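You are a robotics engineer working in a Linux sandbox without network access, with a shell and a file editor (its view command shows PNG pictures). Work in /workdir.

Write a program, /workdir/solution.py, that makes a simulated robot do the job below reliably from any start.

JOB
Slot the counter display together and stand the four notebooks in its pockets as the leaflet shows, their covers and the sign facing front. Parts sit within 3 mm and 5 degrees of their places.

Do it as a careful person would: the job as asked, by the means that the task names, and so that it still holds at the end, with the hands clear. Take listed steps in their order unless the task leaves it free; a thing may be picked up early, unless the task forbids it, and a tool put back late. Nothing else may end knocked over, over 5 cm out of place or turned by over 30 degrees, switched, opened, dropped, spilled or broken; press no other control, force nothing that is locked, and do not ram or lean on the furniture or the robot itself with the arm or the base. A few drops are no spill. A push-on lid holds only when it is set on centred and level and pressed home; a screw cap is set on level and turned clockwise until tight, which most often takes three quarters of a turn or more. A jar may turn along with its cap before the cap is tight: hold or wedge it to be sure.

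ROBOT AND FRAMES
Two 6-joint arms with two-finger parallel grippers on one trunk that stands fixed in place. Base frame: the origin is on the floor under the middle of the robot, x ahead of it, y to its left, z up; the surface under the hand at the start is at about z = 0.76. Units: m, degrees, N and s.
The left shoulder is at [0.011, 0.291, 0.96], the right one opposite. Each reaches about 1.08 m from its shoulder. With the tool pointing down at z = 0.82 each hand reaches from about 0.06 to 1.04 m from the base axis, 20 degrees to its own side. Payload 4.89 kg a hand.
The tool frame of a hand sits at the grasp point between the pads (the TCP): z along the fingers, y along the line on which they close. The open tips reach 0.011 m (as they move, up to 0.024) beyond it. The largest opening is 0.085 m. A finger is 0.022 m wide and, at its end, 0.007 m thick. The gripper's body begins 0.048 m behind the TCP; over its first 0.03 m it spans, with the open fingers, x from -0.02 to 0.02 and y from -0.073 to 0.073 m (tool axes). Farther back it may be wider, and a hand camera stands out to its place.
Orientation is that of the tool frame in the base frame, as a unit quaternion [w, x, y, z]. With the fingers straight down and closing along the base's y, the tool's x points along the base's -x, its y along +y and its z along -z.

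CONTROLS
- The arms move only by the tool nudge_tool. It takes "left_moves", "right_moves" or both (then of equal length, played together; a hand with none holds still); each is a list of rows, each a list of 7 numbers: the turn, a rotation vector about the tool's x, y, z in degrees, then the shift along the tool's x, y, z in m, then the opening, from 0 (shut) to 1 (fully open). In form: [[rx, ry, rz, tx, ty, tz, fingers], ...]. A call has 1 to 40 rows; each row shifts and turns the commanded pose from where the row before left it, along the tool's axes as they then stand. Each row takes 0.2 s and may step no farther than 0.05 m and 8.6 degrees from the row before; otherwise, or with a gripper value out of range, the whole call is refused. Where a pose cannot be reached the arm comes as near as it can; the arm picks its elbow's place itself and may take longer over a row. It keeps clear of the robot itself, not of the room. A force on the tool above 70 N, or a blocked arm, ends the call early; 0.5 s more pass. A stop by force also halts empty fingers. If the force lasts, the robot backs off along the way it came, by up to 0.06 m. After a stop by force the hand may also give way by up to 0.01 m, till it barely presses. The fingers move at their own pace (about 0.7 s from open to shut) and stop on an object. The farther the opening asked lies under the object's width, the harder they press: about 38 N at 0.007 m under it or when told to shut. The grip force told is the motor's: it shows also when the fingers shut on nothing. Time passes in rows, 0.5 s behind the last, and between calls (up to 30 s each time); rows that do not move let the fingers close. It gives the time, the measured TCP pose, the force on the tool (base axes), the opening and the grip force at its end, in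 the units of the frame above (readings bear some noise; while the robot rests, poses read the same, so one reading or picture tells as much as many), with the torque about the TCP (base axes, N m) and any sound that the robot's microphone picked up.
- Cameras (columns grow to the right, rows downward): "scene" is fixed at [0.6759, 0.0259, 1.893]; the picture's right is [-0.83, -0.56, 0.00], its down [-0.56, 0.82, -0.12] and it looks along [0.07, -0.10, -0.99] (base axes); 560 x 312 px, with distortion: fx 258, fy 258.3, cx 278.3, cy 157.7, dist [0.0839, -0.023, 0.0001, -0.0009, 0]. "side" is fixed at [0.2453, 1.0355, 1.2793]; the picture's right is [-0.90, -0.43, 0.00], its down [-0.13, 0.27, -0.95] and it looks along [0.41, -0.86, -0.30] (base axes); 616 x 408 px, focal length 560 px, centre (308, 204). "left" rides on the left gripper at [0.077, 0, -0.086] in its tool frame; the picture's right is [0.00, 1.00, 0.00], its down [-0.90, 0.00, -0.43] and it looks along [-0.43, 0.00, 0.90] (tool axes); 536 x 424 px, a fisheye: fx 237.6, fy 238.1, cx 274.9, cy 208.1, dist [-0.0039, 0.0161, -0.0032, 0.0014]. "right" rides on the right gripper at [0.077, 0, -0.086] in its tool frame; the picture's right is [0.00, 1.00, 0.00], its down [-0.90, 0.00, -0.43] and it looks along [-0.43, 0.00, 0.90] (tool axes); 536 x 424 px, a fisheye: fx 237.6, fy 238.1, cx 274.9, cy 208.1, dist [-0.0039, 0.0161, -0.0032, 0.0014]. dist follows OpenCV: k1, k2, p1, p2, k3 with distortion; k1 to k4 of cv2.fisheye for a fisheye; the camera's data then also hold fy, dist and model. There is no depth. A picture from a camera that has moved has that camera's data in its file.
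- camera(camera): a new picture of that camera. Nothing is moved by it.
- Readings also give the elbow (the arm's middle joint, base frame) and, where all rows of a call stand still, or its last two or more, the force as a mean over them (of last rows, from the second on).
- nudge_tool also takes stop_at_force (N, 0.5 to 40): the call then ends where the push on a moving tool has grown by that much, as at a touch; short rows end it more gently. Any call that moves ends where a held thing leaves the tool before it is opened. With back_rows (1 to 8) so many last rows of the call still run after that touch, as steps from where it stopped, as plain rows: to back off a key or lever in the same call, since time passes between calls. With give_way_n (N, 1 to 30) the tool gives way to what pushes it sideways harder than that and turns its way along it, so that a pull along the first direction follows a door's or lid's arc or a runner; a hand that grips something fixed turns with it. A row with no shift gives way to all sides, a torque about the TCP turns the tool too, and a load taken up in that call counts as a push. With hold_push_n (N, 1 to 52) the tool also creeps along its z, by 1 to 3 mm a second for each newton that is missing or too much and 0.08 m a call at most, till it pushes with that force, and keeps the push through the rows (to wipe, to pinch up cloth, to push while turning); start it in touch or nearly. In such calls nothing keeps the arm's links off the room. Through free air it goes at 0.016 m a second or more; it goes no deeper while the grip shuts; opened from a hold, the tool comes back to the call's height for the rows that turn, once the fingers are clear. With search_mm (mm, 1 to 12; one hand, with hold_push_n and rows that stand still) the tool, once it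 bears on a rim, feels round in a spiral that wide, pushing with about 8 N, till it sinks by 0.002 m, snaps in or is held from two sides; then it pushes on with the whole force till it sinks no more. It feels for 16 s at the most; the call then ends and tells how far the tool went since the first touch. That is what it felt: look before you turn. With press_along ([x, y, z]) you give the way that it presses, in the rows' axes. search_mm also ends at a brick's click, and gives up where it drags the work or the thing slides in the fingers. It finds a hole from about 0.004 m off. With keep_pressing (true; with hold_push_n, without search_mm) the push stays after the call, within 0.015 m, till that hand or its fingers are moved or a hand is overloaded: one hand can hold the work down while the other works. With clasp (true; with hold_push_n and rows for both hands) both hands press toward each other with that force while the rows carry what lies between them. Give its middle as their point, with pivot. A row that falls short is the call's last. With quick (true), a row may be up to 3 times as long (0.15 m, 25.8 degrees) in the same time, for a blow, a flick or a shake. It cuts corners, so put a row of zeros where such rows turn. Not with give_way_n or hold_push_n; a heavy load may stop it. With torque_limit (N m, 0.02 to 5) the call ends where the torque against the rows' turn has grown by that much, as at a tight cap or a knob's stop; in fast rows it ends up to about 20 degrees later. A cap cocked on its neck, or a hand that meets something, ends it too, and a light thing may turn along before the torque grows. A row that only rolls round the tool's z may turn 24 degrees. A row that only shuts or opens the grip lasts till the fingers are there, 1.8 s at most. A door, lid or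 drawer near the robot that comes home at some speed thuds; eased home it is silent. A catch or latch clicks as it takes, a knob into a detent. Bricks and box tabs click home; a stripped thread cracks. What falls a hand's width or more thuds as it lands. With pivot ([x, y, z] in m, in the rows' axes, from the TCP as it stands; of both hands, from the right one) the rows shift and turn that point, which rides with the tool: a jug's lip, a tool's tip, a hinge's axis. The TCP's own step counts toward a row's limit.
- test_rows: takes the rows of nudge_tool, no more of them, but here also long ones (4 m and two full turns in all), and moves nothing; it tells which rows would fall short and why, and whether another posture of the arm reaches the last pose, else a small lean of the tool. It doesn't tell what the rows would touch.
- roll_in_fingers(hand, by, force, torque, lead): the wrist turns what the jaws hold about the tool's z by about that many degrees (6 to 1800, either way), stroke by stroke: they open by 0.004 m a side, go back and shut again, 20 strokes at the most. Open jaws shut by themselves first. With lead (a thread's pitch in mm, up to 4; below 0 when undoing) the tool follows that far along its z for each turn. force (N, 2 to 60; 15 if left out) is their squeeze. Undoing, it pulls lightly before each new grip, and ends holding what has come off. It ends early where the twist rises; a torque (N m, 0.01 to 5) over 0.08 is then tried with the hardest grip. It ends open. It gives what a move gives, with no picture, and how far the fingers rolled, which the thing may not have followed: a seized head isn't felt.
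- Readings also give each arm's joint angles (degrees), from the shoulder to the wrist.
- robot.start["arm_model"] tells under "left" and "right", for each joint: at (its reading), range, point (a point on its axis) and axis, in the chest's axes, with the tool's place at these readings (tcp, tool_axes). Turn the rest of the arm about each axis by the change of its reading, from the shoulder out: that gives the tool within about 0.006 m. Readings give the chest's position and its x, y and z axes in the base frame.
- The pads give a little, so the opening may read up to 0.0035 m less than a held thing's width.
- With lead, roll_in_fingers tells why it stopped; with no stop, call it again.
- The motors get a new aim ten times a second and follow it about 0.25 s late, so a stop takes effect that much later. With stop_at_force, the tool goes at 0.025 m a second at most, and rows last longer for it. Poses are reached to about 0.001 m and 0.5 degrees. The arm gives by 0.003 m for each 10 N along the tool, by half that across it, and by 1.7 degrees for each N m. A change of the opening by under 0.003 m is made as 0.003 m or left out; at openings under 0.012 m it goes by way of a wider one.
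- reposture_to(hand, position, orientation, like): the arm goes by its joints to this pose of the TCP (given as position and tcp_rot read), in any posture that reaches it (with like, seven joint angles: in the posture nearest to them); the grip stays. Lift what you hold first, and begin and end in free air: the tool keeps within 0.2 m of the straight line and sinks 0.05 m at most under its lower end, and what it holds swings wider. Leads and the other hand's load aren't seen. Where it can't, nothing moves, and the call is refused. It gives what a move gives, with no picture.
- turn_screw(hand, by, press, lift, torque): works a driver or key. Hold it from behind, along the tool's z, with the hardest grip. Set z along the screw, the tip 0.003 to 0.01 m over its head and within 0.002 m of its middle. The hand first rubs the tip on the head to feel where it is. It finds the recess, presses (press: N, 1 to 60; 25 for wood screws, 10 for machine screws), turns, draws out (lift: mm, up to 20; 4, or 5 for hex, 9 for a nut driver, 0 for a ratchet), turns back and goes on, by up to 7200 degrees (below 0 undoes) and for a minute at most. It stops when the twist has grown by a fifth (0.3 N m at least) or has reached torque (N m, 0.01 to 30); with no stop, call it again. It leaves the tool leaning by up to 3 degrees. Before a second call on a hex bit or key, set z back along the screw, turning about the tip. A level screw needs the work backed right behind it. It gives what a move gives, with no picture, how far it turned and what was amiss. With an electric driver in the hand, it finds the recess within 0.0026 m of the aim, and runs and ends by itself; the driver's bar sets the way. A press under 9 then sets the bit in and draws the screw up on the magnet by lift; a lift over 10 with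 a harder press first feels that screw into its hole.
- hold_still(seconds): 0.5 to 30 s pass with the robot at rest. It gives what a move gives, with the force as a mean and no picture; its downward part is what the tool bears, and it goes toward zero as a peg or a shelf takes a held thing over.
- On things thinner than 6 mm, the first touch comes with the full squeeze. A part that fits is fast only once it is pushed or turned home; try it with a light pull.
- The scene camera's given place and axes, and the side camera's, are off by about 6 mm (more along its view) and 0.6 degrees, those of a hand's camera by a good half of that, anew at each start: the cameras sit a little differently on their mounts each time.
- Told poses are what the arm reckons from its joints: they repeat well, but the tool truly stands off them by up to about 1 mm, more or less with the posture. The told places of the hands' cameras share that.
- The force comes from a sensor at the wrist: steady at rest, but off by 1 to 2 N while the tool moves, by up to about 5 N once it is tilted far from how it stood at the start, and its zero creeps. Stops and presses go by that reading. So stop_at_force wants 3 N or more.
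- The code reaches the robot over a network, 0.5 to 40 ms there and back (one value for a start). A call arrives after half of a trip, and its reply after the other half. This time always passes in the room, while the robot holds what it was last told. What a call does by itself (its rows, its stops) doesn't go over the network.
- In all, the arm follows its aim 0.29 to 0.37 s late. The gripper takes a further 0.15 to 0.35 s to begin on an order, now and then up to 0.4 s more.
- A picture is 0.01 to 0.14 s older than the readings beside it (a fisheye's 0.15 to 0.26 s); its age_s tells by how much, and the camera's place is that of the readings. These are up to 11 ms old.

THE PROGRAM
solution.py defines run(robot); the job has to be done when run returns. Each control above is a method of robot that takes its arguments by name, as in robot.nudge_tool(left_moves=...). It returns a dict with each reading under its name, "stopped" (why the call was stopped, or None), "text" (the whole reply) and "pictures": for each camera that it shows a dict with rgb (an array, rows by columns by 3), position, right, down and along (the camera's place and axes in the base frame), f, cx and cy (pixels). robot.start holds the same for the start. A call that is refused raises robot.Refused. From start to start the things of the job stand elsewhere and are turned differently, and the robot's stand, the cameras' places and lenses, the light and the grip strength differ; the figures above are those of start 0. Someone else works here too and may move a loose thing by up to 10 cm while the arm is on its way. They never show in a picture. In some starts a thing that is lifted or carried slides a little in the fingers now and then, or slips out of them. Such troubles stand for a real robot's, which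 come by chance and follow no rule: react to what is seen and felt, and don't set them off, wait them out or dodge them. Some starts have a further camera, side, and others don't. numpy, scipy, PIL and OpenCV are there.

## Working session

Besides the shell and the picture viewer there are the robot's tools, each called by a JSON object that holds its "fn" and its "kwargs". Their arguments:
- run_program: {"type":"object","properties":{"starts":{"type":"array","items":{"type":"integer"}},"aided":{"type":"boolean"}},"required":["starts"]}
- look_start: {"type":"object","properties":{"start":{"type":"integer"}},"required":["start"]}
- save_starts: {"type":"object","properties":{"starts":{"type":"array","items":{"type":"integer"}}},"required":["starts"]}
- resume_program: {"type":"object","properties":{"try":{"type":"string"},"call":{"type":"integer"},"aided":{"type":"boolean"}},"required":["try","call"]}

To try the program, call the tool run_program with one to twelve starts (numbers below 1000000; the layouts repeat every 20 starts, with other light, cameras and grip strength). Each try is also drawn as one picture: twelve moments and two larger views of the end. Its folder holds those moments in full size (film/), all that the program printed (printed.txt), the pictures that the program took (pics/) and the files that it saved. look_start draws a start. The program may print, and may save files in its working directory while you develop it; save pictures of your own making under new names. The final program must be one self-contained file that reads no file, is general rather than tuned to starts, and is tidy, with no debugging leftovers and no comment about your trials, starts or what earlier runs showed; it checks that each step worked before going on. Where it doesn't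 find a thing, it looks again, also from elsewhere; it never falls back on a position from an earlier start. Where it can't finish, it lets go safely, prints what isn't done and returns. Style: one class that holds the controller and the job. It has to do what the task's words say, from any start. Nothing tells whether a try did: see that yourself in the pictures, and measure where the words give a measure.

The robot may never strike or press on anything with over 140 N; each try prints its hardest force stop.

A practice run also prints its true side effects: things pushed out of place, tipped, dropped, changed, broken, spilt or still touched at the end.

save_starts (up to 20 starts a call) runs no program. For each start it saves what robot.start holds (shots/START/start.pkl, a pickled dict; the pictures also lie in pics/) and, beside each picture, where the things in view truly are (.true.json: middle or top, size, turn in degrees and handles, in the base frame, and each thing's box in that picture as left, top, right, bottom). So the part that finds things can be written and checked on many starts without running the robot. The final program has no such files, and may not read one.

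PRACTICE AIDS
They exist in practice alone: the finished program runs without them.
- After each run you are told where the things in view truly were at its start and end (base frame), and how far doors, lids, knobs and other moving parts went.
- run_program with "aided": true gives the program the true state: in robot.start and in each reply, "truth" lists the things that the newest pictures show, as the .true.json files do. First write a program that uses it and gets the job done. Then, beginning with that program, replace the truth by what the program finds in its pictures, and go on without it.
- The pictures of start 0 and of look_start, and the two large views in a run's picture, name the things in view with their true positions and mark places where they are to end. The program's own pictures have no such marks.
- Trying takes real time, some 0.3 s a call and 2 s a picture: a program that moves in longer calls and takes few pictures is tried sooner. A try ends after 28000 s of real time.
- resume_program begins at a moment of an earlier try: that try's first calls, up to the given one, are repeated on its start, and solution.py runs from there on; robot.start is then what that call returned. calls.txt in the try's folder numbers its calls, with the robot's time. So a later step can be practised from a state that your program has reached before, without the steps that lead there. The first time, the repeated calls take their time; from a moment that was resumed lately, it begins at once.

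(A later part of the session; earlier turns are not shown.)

```bash
cd /workdir && wc -l src/*.py && cat src/a_geo.py src/b_robot.py
```

```text
  268 src/a_geo.py
  203 src/b_robot.py
  272 src/c_vis.py
  458 src/d_ctl.py
  368 src/e_job.py
  224 src/z_dbg.py
 1793 total
"""Slot the counter display together and stand the four notebooks in its pockets.

The kit is modelled as extruded outlines. The hand cameras are calibrated on the display's
base; racks and parts are found by their colours and measured by their edges. One hand
sets each part while the other watches, and every step is checked in new pictures.
"""
from functools import lru_cache
from itertools import islice
from types import SimpleNamespace as Record

import cv2
import numpy as np
from scipy.spatial.distance import cdist
from scipy.spatial.transform import Rotation

MM = 0.001
DEG = np.pi / 180
HANDS = ("left", "right")
OTHER = {"left": "right", "right": "left"}
SIDE = {"left": 1, "right": -1}
TABLE = 0.76
FULL_GAP = 0.0853
UP = np.array([0.0, 0.0, 1.0])


# ---------------------------------------------------------------- poses

def frame(place=(0, 0, 0), axes=None):
    pose = np.eye(4)
    pose[:3, 3] = place
    if axes is not None:
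        pose[:3, :3] = axes
    return pose


def shift(x=0.0, y=0.0, z=0.0):
    return frame((x, y, z))


def turn(axis, degrees):
    return frame(axes=Rotation.from_euler(axis, degrees, degrees=True).as_matrix())


def inverse(pose):
    return np.linalg.inv(pose)


def carry(pose, points):
    """Points moved by a pose, or by each pose of a stack."""
    if pose.ndim == 3:
        return points @ pose[:, :3, :3].transpose(0, 2, 1) + pose[:, None, :3, 3]
    return np.asarray(points) @ pose[:3, :3].T + pose[:3, 3]


def to_pose(step):
    """Pose (or stack of poses) from shifts followed by rotation vectors."""
    step = np.asarray(step, float)
    pose = np.zeros(step.shape[:-1] + (4, 4))
    pose[..., :3, :3] = Rotation.from_rotvec(step[..., 3:]).as_matrix()
    pose[..., :3, 3] = step[..., :3]
    pose[..., 3, 3] = 1
    return pose


def to_step(pose):
    return np.r_[pose[:3, 3], Rotation.from_matrix(pose[:3, :3]).as_rotvec()]


def apart(first, second):
    """Distance (m) and angle (degrees) between two poses."""
    step = to_step(inverse(first) @ second)
    return np.linalg.norm(step[:3]), np.linalg.norm(step[3:]) / DEG


def turned(poses, pose):
    """Angles (radians) by which each pose of a stack is turned from one pose."""
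    return np.arccos(np.clip((np.sum(poses[:, :3, :3] * pose[:3, :3], (1, 2)) - 1) / 2, -1, 1))


def between(first, second, share):
    return first @ to_pose(to_step(inverse(first) @ second) * share)


def unit(vectors):
    return vectors / (np.linalg.norm(vectors, axis=-1, keepdims=True) + 1e-12)


def spread(shifts, turns):
    """Six standard deviations from mm and degrees."""
    return np.r_[np.broadcast_to(shifts, 3) * MM, np.broadcast_to(turns, 3) * DEG]


def lattice(*axes):
    return np.stack(np.meshgrid(*axes, indexing="ij"), -1).reshape(-1, len(axes))


def around(limit, step):
    count = int(round(limit / step))
    return np.arange(-count, count + 1) * step


def middles(low, high, step):
    count = max(1, int(round((high - low) / step)))
    return low + (np.arange(count) + 0.5) * (high - low) / count


DOWN = frame(axes=np.diag([-1.0, 1.0, -1.0]))


# ---------------------------------------------------------------- shapes

CELL = 0.25 * MM
RIM = 12


def solid(outline, y0, y1):
    """An outline in x and z (counter-clockwise) extruded along y, with its distance field."""
    low, high = outline.min(0), outline.max(0)
    field = None
    if len(outline) > 4:
        size = np.ceil((high - low) / CELL).astype(int) + 2 * RIM + 1
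        mask = np.zeros(size[::-1], np.uint8)
        cv2.fillPoly(mask, [np.round((outline - low) / CELL).astype(np.int32) + RIM], 1)
        outside = cv2.distanceTransform(1 - mask, cv2.DIST_L2, 5)
        field = (outside - np.maximum(cv2.distanceTransform(mask, cv2.DIST_L2, 5) - 1, 0)) * CELL
    return Record(low=np.array([low[0], y0, low[1]]), high=np.array([high[0], y1, high[1]]),
                  field=field)


def outline_distance(block, x, z):
    rows, columns = block.field.shape
    column = np.clip((x - block.low[0]) / CELL + RIM + 0.5, 0, columns - 1).astype(int)
    row = np.clip((z - block.low[2]) / CELL + RIM + 0.5, 0, rows - 1).astype(int)
    return block.field[row, column]


def solid_distance(block, points):
    beyond = np.maximum(block.low - points, points - block.high)
    flat = np.maximum(beyond[..., 0], beyond[..., 2])
    if block.field is not None:
        flat = np.maximum(flat, outline_distance(block, points[..., 0], points[..., 2]))
    corner = np.hypot(np.maximum(beyond[..., 0], 0), np.maximum(beyond[..., 2], 0))
    flat = np.where(flat > 0, np.maximum(flat, corner), flat)
    across = beyond[..., 1]
    return (np.hypot(np.maximum(flat, 0), np.maximum(across, 0))
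            + np.minimum(np.maximum(flat, across), 0))


def edge_samples(start, end, normal, other_normal, step=3 * MM):
    """Rows of point, direction and the two faces' normals along one edge."""
    start, end = np.asarray(start, float), np.asarray(end, float)
    length = np.linalg.norm(end - start)
    way = (end - start) / length
    return [[start + way * along, way, normal, other_normal]
            for along in middles(0.5 * MM, length - 0.5 * MM, step)]


def prism(outline_mm, y0_mm, y1_mm, colour, rim_colour=None):
    """A shape: solids, samples along the edges, and coloured samples on the faces."""
    outline, y0, y1 = np.array(outline_mm, float) * MM, y0_mm * MM, y1_mm * MM
    block = solid(outline, y0, y1)
    corners = np.insert(outline, 1, 0, axis=1)
    ways = unit(np.roll(corners, -1, 0) - corners)
    outward = np.stack([ways[:, 2], ways[:, 1], -ways[:, 0]], 1)
    across = np.array([0.0, 1.0, 0.0])
    step = 5 * MM
    edges, skin, colours = [], [], []
    for i, (a, b) in enumerate(zip(corners, np.roll(corners, -1, 0))):
        edges += edge_samples(a + y0 * across, b + y0 * across, outward[i], -across)
        edges += edge_samples(a + y1 * across, b + y1 * across, outward[i], across)
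        if outward[i] @ ways[i - 1] > 0.3:
            edges += edge_samples(a + y0 * across, a + y1 * across, outward[i], outward[i - 1])
        for along, y in lattice(middles(0, np.linalg.norm(b - a), step), middles(y0, y1, step)):
            skin.append([a + along * ways[i] + y * across, outward[i]])
            colours.append(rim_colour or colour)
    for x, z in lattice(middles(block.low[0], block.high[0], step),
                        middles(block.low[2], block.high[2], step)):
        if block.field is None or outline_distance(block, x, z) < -MM:
            skin += [[(x, y0, z), -across], [(x, y1, z), across]]
            colours += [colour, colour]
    return Record(solids=[block], low=block.low, high=block.high, edges=np.array(edges),
                  skin=np.array(skin), colours=np.array(colours), two_tone=rim_colour is not None)


def box(x, y, z, colour, rim_colour=None):
    return prism([(x[0], z[0]), (x[1], z[0]), (x[1], z[1]), (x[0], z[1])], *y, colour, rim_colour)


def joined(*shapes):
    return Record(solids=[block for shape in shapes for block in shape.solids],
                  low=np.min([shape.low for shape in shapes], 0),
                  high=np.max([shape.high for shape in shapes], 0),
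                  edges=np.concatenate([shape.edges for shape in shapes]),
                  skin=np.concatenate([shape.skin for shape in shapes]),
                  colours=np.concatenate([shape.colours for shape in shapes]), two_tone=False)


# ---------------------------------------------------------------- the kit (mm)

BASE_TOP = 20
RISER_TOP = 50
TAB = 16
HALF_SLOT = 2.3
CHEEK_PLACES = (103, 0, -103)
CHEEK_SLOTS = {"low panel": (-32, 20), "medium panel": (-16, 28), "tall panel": (0, 36),
               "sign": (30, 40)}
PANEL_HEIGHTS = {"low panel": 55, "medium panel": 80, "tall panel": 105, "sign": 225}
# A little ahead of its pocket's middle a notebook has no room to stay leaning.
POCKETS = {"green": (-24.25, -51.5, BASE_TOP), "red": (-24.25, 51.5, BASE_TOP),
           "purple": (-8.25, -51.5, RISER_TOP), "orange": (-8.25, 51.5, RISER_TOP)}
RACK_FLOOR = 8


def base_shape():
    shape = joined(box((-60, 60), (-125, 125), (0, BASE_TOP), "blue"),
                   box((-11.8, -4.2), (14.5, 88.5), (BASE_TOP, RISER_TOP), "wood"),
                   box((-11.8, -4.2), (-88.5, -14.5), (BASE_TOP, RISER_TOP), "wood"))
    slots = []
    for y in CHEEK_PLACES:
        corners = MM * np.array([(-25.3, y - HALF_SLOT, BASE_TOP), (25.3, y - HALF_SLOT, BASE_TOP),
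                                 (25.3, y + HALF_SLOT, BASE_TOP), (-25.3, y + HALF_SLOT, BASE_TOP)])
        for a, b in zip(corners, np.roll(corners, -1, 0)):
            slots += edge_samples(a, b, UP, UP)
    shape.edges = np.concatenate([shape.edges[shape.edges[:, 0, 2] > 5 * MM], slots])
    return shape


def cheek_shape():
    def top(x):
        return min(96, 50 + 0.762 * (x + 46))

    outline = [(-46, TAB), (-25, TAB), (-25, 4), (-22.5, 0), (22.5, 0), (25, 4), (25, TAB),
               (46, TAB), (46, 92), (44, 96)]
    for x, depth in reversed(CHEEK_SLOTS.values()):
        back, front = x + HALF_SLOT, x - HALF_SLOT
        outline += [(back + 2, top(back)), (back, top(back) - 4), (back, TAB + depth),
                    (front, TAB + depth), (front, top(front) - 4), (front - 2, top(front))]
    return prism(outline + [(-44, 50), (-46, 46)], -2, 2, "wood")


def panel_shape(name):
    height, depth = PANEL_HEIGHTS[name], CHEEK_SLOTS[name][1]
    outline = [(-118, 4), (-116, 0)]
    for x in sorted(CHEEK_PLACES):
        left, right = x - HALF_SLOT, x + HALF_SLOT
        outline += [(left - 2, 0), (left, 4), (left, depth), (right, depth), (right, 4),
                    (right + 2, 0)]
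    outline += [(116, 0), (118, 4), (118, height - 6), (112, height), (-112, height),
                (-118, height - 6)]
    return prism(outline, -2, 2, "blue" if name == "sign" else "white")


def notebook_shape(colour):
    """A notebook; on the left its covers end within the spiral."""
    shape = box((-47, 47), (-3.5, 3.5), (0, 146), colour, "white")
    spine = [edge_samples((-41.5 * MM, 3.5 * MM * side, 0), (-41.5 * MM, 3.5 * MM * side, 0.146),
                          (0, side, 0), (0, side, 0)) for side in (-1, 1)]
    shape.edges = np.concatenate([shape.edges[shape.edges[:, 0, 0] > -38 * MM], *spine])
    shape.colours[shape.skin[:, 0, 0] < -38 * MM] = "any"
    return shape


def rack_shape(half_width, half_length, height, seats, half_gap):
    """A wooden floor with blocks between the seats."""
    walls = [seats[0] - 15] + [y + s * half_gap for y in seats for s in (-1, 1)] + [seats[-1] + 15]
    floor = box((-half_width, half_width), (-half_length, half_length), (0, RACK_FLOOR), "wood")
    return joined(floor, *[box((-half_width, half_width), ends, (RACK_FLOOR, height), "wood")
                           for ends in zip(walls[::2], walls[1::2])])


# ---------------------------------------------------------------- the robot's body

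LEVERS = np.array([0.8, 0.7, 0.5, 0.35, 0.3, 0.15])


def finger_tip(gap):
    """How far the finger tips reach beyond the TCP at this opening."""
    return -0.033 + np.sqrt(0.0575 ** 2 - (gap / 2 - 0.0057) ** 2)


@lru_cache(maxsize=None)
def gripper_balls(gap):
    """The hand with its camera as balls (x, y, z, radius) in the tool frame."""
    tip, pad = finger_tip(gap), gap / 2
    knuckle = np.array([pad + 0.0075, tip - 0.0445])
    hinge = knuckle + (0.018, -0.0065)
    swing = 0.8 * (1 - gap / FULL_GAP) - 0.12
    crank = np.array([0.0306 + 0.0317 * np.cos(swing), -0.0835 + 0.0317 * np.sin(swing)])
    links = [((pad + 0.0037, tip - 0.0037), (pad + 0.0037, tip - 0.034), 0.011, 0.0042),
             ((pad + 0.007, tip - 0.011), knuckle + (0.005, 0), 0.0085, 0.005),
             (knuckle, hinge, 0.0135, 0.0075),
             ((0.0132, -0.0775), knuckle, 0.0195, 0.0068),
             (hinge, crank, 0.0135, 0.0075),
             ((0.0306, -0.0835), crank, 0.0135, 0.0095)]
    balls = []
    for start, end, half_width, radius in links:
        count = int(np.linalg.norm(np.subtract(end, start)) / (1.3 * radius)) + 2
        inner = half_width - 0.8 * radius
        for y, z in np.linspace(start, end, count):
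            for x in np.linspace(-inner, inner, int(2 * inner / (1.4 * radius)) + 2):
                balls += [(x, y, z, radius), (x, -y, z, radius)]
    balls += [(0.029 * np.cos(a), 0.029 * np.sin(a), -0.071, 0.012) for a in np.arange(16) * np.pi / 8]
    balls.append((0, 0, -0.085, 0.027))
    balls += [(0, 0, z, 0.042) for z in (-0.108, -0.125, -0.15)]
    balls += [(-0.03, 0, -0.125, 0.032), (0.055, 0, -0.115, 0.015), (0.086, 0, -0.104, 0.027)]
    return np.array(balls)


def arm_geometry(model, chest):
    """Joint axes and link sizes of an arm with three parallel joints between two others."""
    used = [i for i, axis in enumerate(model["axis"]) if np.linalg.norm(axis) > 0.5]
    points = carry(chest, np.array(model["point"])[used])
    axes = unit(np.array(model["axis"])[used] @ chest[:3, :3].T)
    u, _, v = np.linalg.svd(np.array(model["tool_axes"]).T)
    tool = chest @ frame(model["tcp"], u @ v)
    normal = axes[1]
    wrist = points[5] + tool[:3, 2] * ((points[4] - points[5]) @ tool[:3, 2])
    in_plane = np.eye(3) - np.outer(normal, normal)
    upper, lower = in_plane @ (points[2] - points[1]), in_plane @ (points[3] - points[2])
    return Record(used=used, points=points, axes=axes, tool=tool, upper=upper, lower=lower,
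                  at=np.array(model["at"])[used] * DEG, limits=np.array(model["range"])[used] * DEG,
                  wrist=wrist, hand=(tool[:3, 3] - wrist) @ tool[:3, 2],
                  offset=(wrist - points[0]) @ normal, knuckle=(wrist - points[3]) @ axes[4])


def forward(arm, joints):
    """Tool poses and the links' balls for a stack of joint angles."""
    pose = np.tile(np.eye(4), (len(joints), 1, 1))
    stages = []
    for i in range(6):
        step = to_pose(np.outer(joints[:, i] - arm.at[i], np.r_[0, 0, 0, arm.axes[i]]))
        step[:, :3, 3] = arm.points[i] - step[:, :3, :3] @ arm.points[i]
        pose = pose @ step
        stages.append(pose)
    point, normal, down = arm.points, arm.axes[1], arm.tool[:3, 2]
    outward = normal * np.sign(arm.offset)
    elbow = point[1] + arm.upper
    links = [(1, point[1], elbow, 7, 0.065), (2, elbow, point[2], 2, 0.07),
             (2, point[2], point[3], 8, 0.05),
             (2, point[3] - 0.03 * outward, point[4], 4, 0.052),
             (3, point[4] - 0.025 * np.sign(arm.knuckle) * arm.axes[4], arm.wrist, 4, 0.052),
             (4, arm.wrist - 0.025 * down, arm.wrist + 0.06 * down, 3, 0.052)]
    balls = [np.concatenate([carry(stages[stage], np.linspace(a, b, count)),
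                             np.full((len(joints), count, 1), radius)], 2)
             for stage, a, b, count, radius in links]
    return pose @ arm.tool, np.concatenate(balls, 1)


def angle_about(axis, first, second):
    along = np.sum(first * axis, -1) * np.sum(second * axis, -1)
    return np.arctan2(np.sum(np.cross(first, second) * axis, -1),
                      np.sum(first * second, -1) - along)


def spun(axis, angles, vectors):
    return Rotation.from_rotvec(axis * angles[:, None]).apply(vectors)


def solve_joints(arm, poses):
    """Joint angles (in the posture of the start) for a stack of tool poses, and their ease.

    The ease is the least distance, in degrees, from a joint's limit or a singular posture;
    it is negative where the pose is out of reach."""
    axes, down = arm.axes, poses[:, :3, 2]
    wrist = poses[:, :3, 3] - arm.hand * down

    def heading(place):
        offset = place - arm.points[0]
        radius = np.linalg.norm(np.cross(offset, axes[0]), axis=-1)
        side = np.sign(np.cross(axes[0], arm.lower) @ axes[1])
        return (angle_about(axes[0], arm.wrist - arm.points[0], offset)
                - side * np.arcsin(np.clip(arm.offset / radius, -1, 1)))

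    pan = heading(wrist) - heading(arm.wrist)
    wrist = spun(axes[0], -pan, wrist - arm.points[0]) + arm.points[0]
    down, across = spun(axes[0], -pan, down), spun(axes[0], -pan, poses[:, :3, 0])
    normal, down0 = axes[1], arm.tool[:3, 2]
    swivel = unit(np.cross(normal, down)) * np.sign(np.cross(normal, down0) @ axes[4])
    reach = wrist - arm.knuckle * swivel - arm.points[1]
    reach -= np.outer(reach @ normal, normal)
    a, b = np.linalg.norm(arm.upper), np.linalg.norm(arm.lower)
    cosine = (np.sum(reach ** 2, 1) - a * a - b * b) / (2 * a * b)
    bend0 = angle_about(axes[2], arm.upper, arm.lower)
    bend = np.sign(bend0) * np.arccos(np.clip(cosine, -1, 1)) - bend0
    lift = angle_about(normal, arm.upper + spun(axes[2], bend, arm.lower), reach)
    pitch = angle_about(normal, axes[4], swivel)
    nod = (pitch - lift - bend * (axes[2] @ normal)) * (axes[3] @ normal)
    down, across = spun(normal, -pitch, down), spun(normal, -pitch, across)
    wag = angle_about(axes[4], down0, down)
    roll = angle_about(axes[5], arm.tool[:3, 0], spun(axes[4], -wag, across))
    centre = arm.limits.mean(1)
    joints = arm.at + np.stack([pan, lift, bend, nod, wag, roll], 1)
    joints = (joints - centre + np.pi) % (2 * np.pi) - np.pi + centre
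    ease = np.minimum(joints - arm.limits[:, 0], arm.limits[:, 1] - joints).min(1) / DEG
    ease = np.minimum(ease, np.arccos(np.abs(np.cos(joints[:, 4]))) / DEG - 12)
    return joints, np.where(cosine < 1, ease, -1)


def placed(poses, balls):
    """Balls carried by a pose or by a stack of poses."""
    centres = carry(poses, balls[:, :3])
    return np.concatenate([centres, np.broadcast_to(balls[:, 3:], centres.shape[:-1] + (1,))], -1)


def body_clearance(balls, body, far=0.06):
    """The least distance to a body, up to far, from a set of balls or from each of a stack."""
    local = carry(inverse(body.pose), balls[..., :3])
    beyond = np.maximum(body.shape.low - local, local - body.shape.high)
    near = np.maximum(np.maximum(beyond[..., 0], beyond[..., 1]), beyond[..., 2]) - balls[..., 3] < far
    room = np.full(near.shape, far)
    if near.any():
        distances = [solid_distance(block, local[near]) for block in body.shape.solids]
        room[near] = np.minimum(far, np.min(distances, 0) - balls[near][:, 3])
    return room.min(-1)


def ball_clearance(balls, others, far=0.06):
    """The least distance to other balls, up to far, from a set of balls or from each of a stack."""
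    def near(first, second):
        low, high = (second[:, :3] - second[:, 3:]).min(0), (second[:, :3] + second[:, 3:]).max(0)
        return np.maximum(low - first[..., :3], first[..., :3] - high).max(-1) - first[..., 3] < far

    room = np.full(balls.shape[:-1], far)
    others = others[near(others, balls.reshape(-1, 4))]
    close = near(balls, others) if len(others) else False
    if np.any(close):
        distances = (cdist(balls[close][:, :3], others[:, :3]) - others[:, 3]).min(1)
        room[close] = np.minimum(far, distances - balls[close][:, 3])
    return room.min(-1)


def find_way(start, goal, samples, free_between):
    """Corners of a free way between two sets of joint angles, grown from both ends; or None."""
    trees = [[start]], [[goal]]
    for sample in samples:
        chains = [min(tree, key=lambda chain: np.linalg.norm((chain[-1] - sample) * LEVERS))
                  for tree in trees]
        linked = [free_between(chain[-1], sample) for chain in chains]
        if all(linked):
            way = chains[0] + [sample] + chains[1][::-1]
            for i in 2 * list(range(len(way) - 2, 0, -1)):
                if i < len(way) - 1 and free_between(way[i - 1], way[i + 1]):
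                    del way[i]
            return way
        for tree, chain, link in zip(trees, chains, linked):
            if link:
                tree.append(chain + [sample])
    return None


def face_grasps(shape):
    """Tool poses, in a plate's frame, that pinch its faces, and the share of each pad in touch."""
    block = shape.solids[0]
    size = block.high - block.low
    step = 6 * MM if size[0] < 0.1 else 10 * MM
    spots = lattice(around(block.high[0] + step, step), block.high[2] + 8 * MM
                    - np.arange(0, size[2] + 16 * MM, 4 * MM))
    pad = np.insert(lattice(middles(-0.011, 0.011, 4 * MM), middles(-0.0135, 0.024, 4 * MM)), 1, 0, 1)
    palm = np.array([(x, 0, -0.056) for x in around(0.04, 0.01)]
                    + [(x, 0, -0.068) for x in around(0.036, 0.012) + 0.084])
    poses, shares = [], []
    for lean, flip in lattice(np.arange(-180, 180, 15), (0, 180)):
        tools = np.tile(turn("y", lean) @ DOWN @ turn("z", flip), (len(spots), 1, 1))
        tools[:, [0, 2], 3] = spots
        share = np.mean(solid_distance(block, carry(tools, pad)) < 0, 1)
        free = solid_distance(block, carry(tools, palm)).min(1) > 5 * MM
        entry = solid_distance(block, carry(tools, np.array([[0, 0, -0.012]])))[:, 0] > -8 * MM
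        keep = free & entry & (share > 0.33)
        poses.append(tools[keep])
        shares.append(share[keep])
    return np.concatenate(poses), np.concatenate(shares)
```

```bash
cd /workdir && cat src/c_vis.py
```

```text
# ---------------------------------------------------------------- pictures

def project(lens, points):
    """Pixels of points given in the axes of a fisheye camera."""
    radius = np.hypot(points[..., 0], points[..., 1]) + 1e-12
    angle = np.arctan2(radius, points[..., 2])
    square, k = angle * angle, lens["dist"]
    scale = angle * (1 + square * (k[0] + square * (k[1] + square * (k[2] + square * k[3])))) / radius
    return np.stack([lens["f"] * points[..., 0] * scale + lens["cx"],
                     lens["fy"] * points[..., 1] * scale + lens["cy"]], -1)


def in_picture(lens, pixels):
    rows, columns = lens["rgb"].shape[:2]
    x, y = pixels[..., 0], pixels[..., 1]
    return ((x > 4) & (x < columns - 5) & (y > 4) & (y < rows - 5)
            & (np.hypot(x - lens["cx"], y - lens["cy"]) < 1.07 * lens["f"]))


def hidden(eye, points, bodies, balls):
    """Which points the bodies or the balls hide from the eye."""
    covered = np.zeros(len(points), bool)
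    for body in bodies:
        local = inverse(body.pose)
        start = carry(local, eye)
        rays = carry(local, points) - start
        rays[np.abs(rays) < 1e-9] = 1e-9
        for block in body.shape.solids:
            near, far = (block.low + CELL - start) / rays, (block.high - CELL - start) / rays
            enter = np.maximum(np.minimum(near, far).max(1), 0)
            leave = np.minimum(np.maximum(near, far).min(1), 1)
            hit = np.nonzero(enter < leave)[0]
            if block.field is not None and len(hit):
                along = enter[hit, None] + (leave - enter)[hit, None] * np.linspace(0, 1, 24)
                depth = outline_distance(block, start[0] + along * rays[hit, :1],
                                         start[2] + along * rays[hit, 2:])
                hit = hit[(depth < -1.5 * CELL).any(1)]
            covered[hit] = True
    centres, radii = balls[:, :3] - eye, balls[:, 3]
    square = np.sum(centres ** 2, 1) - radii ** 2
    centres, square = centres[square > 0], square[square > 0]
    free = np.nonzero(~covered)[0]
    lengths = np.linalg.norm(points[free] - eye, axis=1)
    along = unit(points[free] - eye) @ centres.T
    covered[free] = ((along > np.sqrt(square)) & (along < lengths[:, None])).any(1)
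    return covered


# Hue (degrees) and saturation ranges after white balance.
TINTS = {"wood": (33, 15, 0.26, 0.68), "orange": (30, 14, 0.68, 1.1), "blue": (229, 20, 0.24, 1.1),
         "green": (126, 30, 0.24, 1.1), "purple": (317, 18, 0.32, 1.1), "red": (355, 14, 0.45, 1.1),
         "white": (0, 200, -0.1, 0.23), "table": (0, 200, -0.1, 0.1)}
BINS = 8
GAMMA = 1.3


def tint_maps(rgb):
    """How well each pixel matches each of the kit's colours."""
    smooth = cv2.GaussianBlur(rgb.astype(np.float32), (0, 0), 0.6)
    _, saturation, value = cv2.split(cv2.cvtColor(smooth, cv2.COLOR_RGB2HSV))
    pale = (saturation < 0.25) & (value < 248)
    pale &= value >= 0.7 * np.percentile(value[pale], 95)
    white = np.median(smooth[pale], 0)
    hue, saturation, value = cv2.split(cv2.cvtColor(smooth / white, cv2.COLOR_RGB2HSV))
    maps = {}
    for name, (centre, width, least, most) in TINTS.items():
        off = np.abs((hue - centre + 180) % 360 - 180)
        floor = 0.35 if least < 0 else 0.12
        terms = ((width - off) / 6, (saturation - least) / 0.08, (most - saturation) / 0.08,
                 (value - floor) / 0.1)
        maps[name] = np.prod([np.clip(0.5 + term, 0, 1) for term in terms], 0)
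    maps["any"] = np.full_like(value, 0.5)
    return maps


def ridge_maps(rgb):
    """Edge strength from 0 to 1 for each direction: sharp, and widened for coarse searches."""
    smooth = cv2.GaussianBlur(rgb.astype(np.float32), (0, 0), 0.7)
    gx, gy = (cv2.Sobel(smooth, cv2.CV_32F, *order) / 8 for order in ((1, 0), (0, 1)))
    total = np.sqrt(np.sum(gx * gx + gy * gy, 2)) + 1e-6
    sharp = []
    for angle in np.arange(BINS) * np.pi / BINS:
        across = np.linalg.norm(gx * np.float32(np.cos(angle)) + gy * np.float32(np.sin(angle)), axis=2)
        sharp.append(total ** 2 / (total ** 2 + 60) * (across / total) ** 6)
    wide = [cv2.GaussianBlur(cv2.dilate(layer, np.ones((3, 3))), (0, 0), 1.5) for layer in sharp]
    return np.stack(sharp), np.stack(wide)


def camera_pose(picture):
    u, _, v = np.linalg.svd(np.array([picture[key] for key in ("right", "down", "along")]).T)
    return frame(picture["position"], u @ v)


def make_view(picture, mount, balls):
    tints = tint_maps(picture["rgb"])
    return Record(lens=picture, told=camera_pose(picture), mount=mount, slack=np.eye(4), balls=balls,
                  image=picture["rgb"].astype(np.float32), names=list(tints),
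                  tints=np.stack(list(tints.values())), ridges=ridge_maps(picture["rgb"]))


def eye_of(view):
    return view.told @ view.mount.pose @ view.slack


def family(body, bodies):
    return [body] + [other for other in bodies if other.on is body]


def relocate(body, pose, bodies):
    """Put a body, with all that stands on it, at a pose."""
    change = pose @ inverse(body.pose)
    for member in family(body, bodies):
        member.pose = change @ member.pose


def seen_edges(view, body, bodies, limit=None):
    """Visible edge samples of a body: points, pixels, normals in the picture, and weights."""
    edges = body.shape.edges
    edges = edges[::1 + len(edges) // limit] if limit else edges
    eye = eye_of(view)
    points = carry(body.pose, edges[:, 0])
    way, first, second = (edges[:, i] @ body.pose[:3, :3].T for i in (1, 2, 3))
    toward = unit(eye[:3, 3] - points)
    facing = np.stack([np.sum(first * toward, 1), np.sum(second * toward, 1)])
    outline = facing.min(0) < 0
    pixels = project(view.lens, carry(inverse(eye), points))
    along = project(view.lens, carry(inverse(eye), points + MM * way)) - pixels
    length = np.linalg.norm(along, axis=1)
    distinct = facing[1] > -0.3 if body.shape.two_tone else outline | (facing.min(0) > 0.35)
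    keep = (facing.max(0) > 0) & distinct & (length > 0.2) & in_picture(view.lens, pixels)
    keep[keep] = ~hidden(eye[:3, 3], points[keep], bodies, view.balls)
    normals = unit(along)[:, ::-1] * (1, -1)
    weights = np.where(outline | body.shape.two_tone, 1.0, 0.5) * np.minimum(length, 1.5)
    return points[keep], pixels[keep], normals[keep], weights[keep]


def vagueness(view, body, bodies):
    """How uncertain a view would leave the place of a plate's foot within its plane (mm a pixel)."""
    points, pixels, normals, weights = seen_edges(view, body, bodies)
    steps = np.diag(spread(1, 1))[[0, 2, 4]]
    changes = inverse(eye_of(view)) @ body.pose @ to_pose(steps) @ inverse(body.pose)
    slopes = np.sum((project(view.lens, carry(changes, points)) - pixels) * normals, 2)
    return np.sqrt(np.trace(inverse((slopes * weights) @ slopes.T + 0.1 * np.eye(3))))


def seen_skin(view, body, bodies, limit):
    """Visible samples of a body's faces, with their colours and how squarely they show."""
    eye = eye_of(view)
    points = carry(body.pose, body.shape.skin[:, 0])
    facing = np.sum(body.shape.skin[:, 1] @ body.pose[:3, :3].T * unit(eye[:3, 3] - points), 1)
    keep = np.nonzero((facing > 0.05) & (points[:, 2] > TABLE + 3 * MM))[0]
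    stride = max(1.0, len(keep) / limit)
    keep = np.random.default_rng(0).permutation(keep)[:limit]
    keep = keep[~hidden(eye[:3, 3], points[keep], bodies, view.balls)]
    keep = keep[in_picture(view.lens, project(view.lens, carry(inverse(eye), points[keep])))]
    return points[keep], body.shape.colours[keep], facing[keep] * stride


def look_up(view, maps, layers, points, changes):
    """Values of the maps at points, for each change of their pose."""
    pixels = project(view.lens, carry(inverse(eye_of(view)) @ changes, points))
    column = np.clip(pixels[..., 0] + 0.5, 0, maps.shape[2] - 1).astype(int)
    row = np.clip(pixels[..., 1] + 0.5, 0, maps.shape[1] - 1).astype(int)
    return maps[layers, row, column]


def agreement(views, members, bodies, changes, coarse=False):
    """How well colours and edges match, from 0 to 1, if the members are moved by each change."""
    sums = np.zeros((2, len(changes)))
    totals = np.full((2, 1), 1e-6)
    limit = (500 if coarse else 1600) // len(members)
    for view in views:
        for body in members:
            points, colours, weights = seen_skin(view, body, bodies, limit // 2)
            layers = np.array([view.names.index(colour) for colour in colours], int)
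            sums[0] += look_up(view, view.tints, layers, points, changes) @ weights
            totals[0] += weights.sum()
            points, _, normals, weights = seen_edges(view, body, bodies, limit)
            weights = weights * (1 + len(body.shape.edges) // limit)
            layers = np.round(np.arctan2(normals[:, 1], normals[:, 0]) / np.pi * BINS).astype(int)
            sums[1] += look_up(view, view.ridges[coarse], layers % BINS, points, changes) @ weights
            totals[1] += weights.sum()
    return sums / (totals + 10)


def search(views, body, bodies, steps, pivot=np.eye(4), coarse=False):
    """Move a body by the best of the steps (about a pivot in its frame); give the score."""
    centre = body.pose @ pivot
    changes = centre @ to_pose(steps) @ inverse(centre)
    scores = agreement(views, family(body, bodies), bodies, changes, coarse).mean(0)
    relocate(body, changes[scores.argmax()] @ body.pose, bodies)
    return scores.max()


def match_edges(view, body, bodies, reach):
    """Edge samples of a body with the places where the picture shows them."""
    points, pixels, normals, weights = seen_edges(view, body, bodies)
    if not len(points):
        return points, pixels, normals, weights, 0.0
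    offsets = around(reach + 1, 0.25)
    lines = pixels[:, None] + offsets[:, None] * normals[:, None]
    profile = 0
    for aside in (-1, 0, 1):
        where = (lines + aside * normals[:, None, ::-1] * (1, -1)).astype(np.float32)
        profile = profile + cv2.remap(view.image, where[..., 0], where[..., 1], cv2.INTER_CUBIC) / 3
    profile = 255 * (np.maximum(profile, 0) / 255) ** GAMMA
    slope = np.linalg.norm(profile[:, 4:] - profile[:, :-4], axis=2)
    offsets = offsets[2:-2]
    peaks = (slope[:, 1:-1] >= slope[:, :-2]) & (slope[:, 1:-1] > slope[:, 2:])
    merit = peaks * np.sqrt(slope[:, 1:-1]) * np.exp(-(offsets[1:-1] / reach) ** 2)
    best, rows = merit.argmax(1) + 1, np.arange(len(points))
    before, peak, after = (slope[rows, best + k] for k in (-1, 0, 1))
    found = offsets[best] + 0.125 * (before - after) / np.minimum(before - 2 * peak + after, -1e-6)
    strength = (merit.max(1) > 0) * peak ** 2 / (peak ** 2 + 100)
    return points, pixels + found[:, None] * normals, normals, weights * strength, weights.sum()


def refine(views, measured, bodies, free, reaches=(3, 2, 1.5, 1.5)):
    """Fit poses to the edges of the measured bodies.

    free lists (thing, spread, expected pose): a thing is a body (its pose is relative to what
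    it stands on), a view (its camera's slack) or a camera mount. Each measured body is given
    its support, the share of its visible edges that the pictures bear out."""
    column = {id(thing): 6 * i for i, (thing, _, _) in enumerate(free)}
    size = 6 * len(free)

    def rigid(gradient, points, pose):
        local, gradient = carry(inverse(pose), points), gradient @ pose[:3, :3]
        return np.hstack([gradient, np.cross(local, gradient)])

    def present(thing):
        if hasattr(thing, "slack"):
            return thing.slack
        return thing.pose if thing.on is None else inverse(thing.on.pose) @ thing.pose

    for reach in reaches:
        matches = []
        for view in views:
            for body in measured:
                points, *rest = match_edges(view, body, bodies, reach)
                matches.append((view, body, carry(inverse(body.pose), points), *rest))
        for _ in range(3):
            normal, pull = np.zeros((size, size)), np.zeros(size)
            tally = {id(body): np.zeros(2) for body in measured}
            for view, body, local, found, normals, weights, total in matches:
                eye, points = eye_of(view), carry(body.pose, local)
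                probes = carry(inverse(eye), points + 1e-5 * np.eye(4, 3, -1)[:, None])
                misses = np.sum((project(view.lens, probes) - found) * normals, 2)
                miss, gradient = misses[0], (misses[1:] - misses[0]).T / 1e-5
                jacobian = np.zeros((len(points), size))
                for thing, sign in ((body, 1), (body.on, 1), (view, -1), (view.mount, -1)):
                    if id(thing) in column:
                        at = column[id(thing)]
                        jacobian[:, at:at + 6] = sign * rigid(gradient, points,
                                                              thing.pose if sign > 0 else eye)
                trust = weights / (1 + (miss / (0.3 * reach)) ** 2)
                normal += jacobian.T @ (jacobian * trust[:, None])
                pull -= jacobian.T @ (miss * trust)
                tally[id(body)] += weights @ (np.abs(miss) < 0.8), total
            for thing, sigma, expected in free:
                at = slice(column[id(thing)], column[id(thing)] + 6)
                normal[at, at] += np.diag(1 / sigma ** 2)
                pull[at] -= to_step(inverse(expected) @ present(thing)) / sigma ** 2
            for (thing, _, _), step in zip(free, np.linalg.solve(normal, pull).reshape(-1, 6)):
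                if hasattr(thing, "slack"):
                    thing.slack = thing.slack @ to_pose(step)
                else:
                    relocate(thing, thing.pose @ to_pose(step), bodies)
    for body in measured:
        body.support = tally[id(body)][0] / (tally[id(body)][1] + 10)
```

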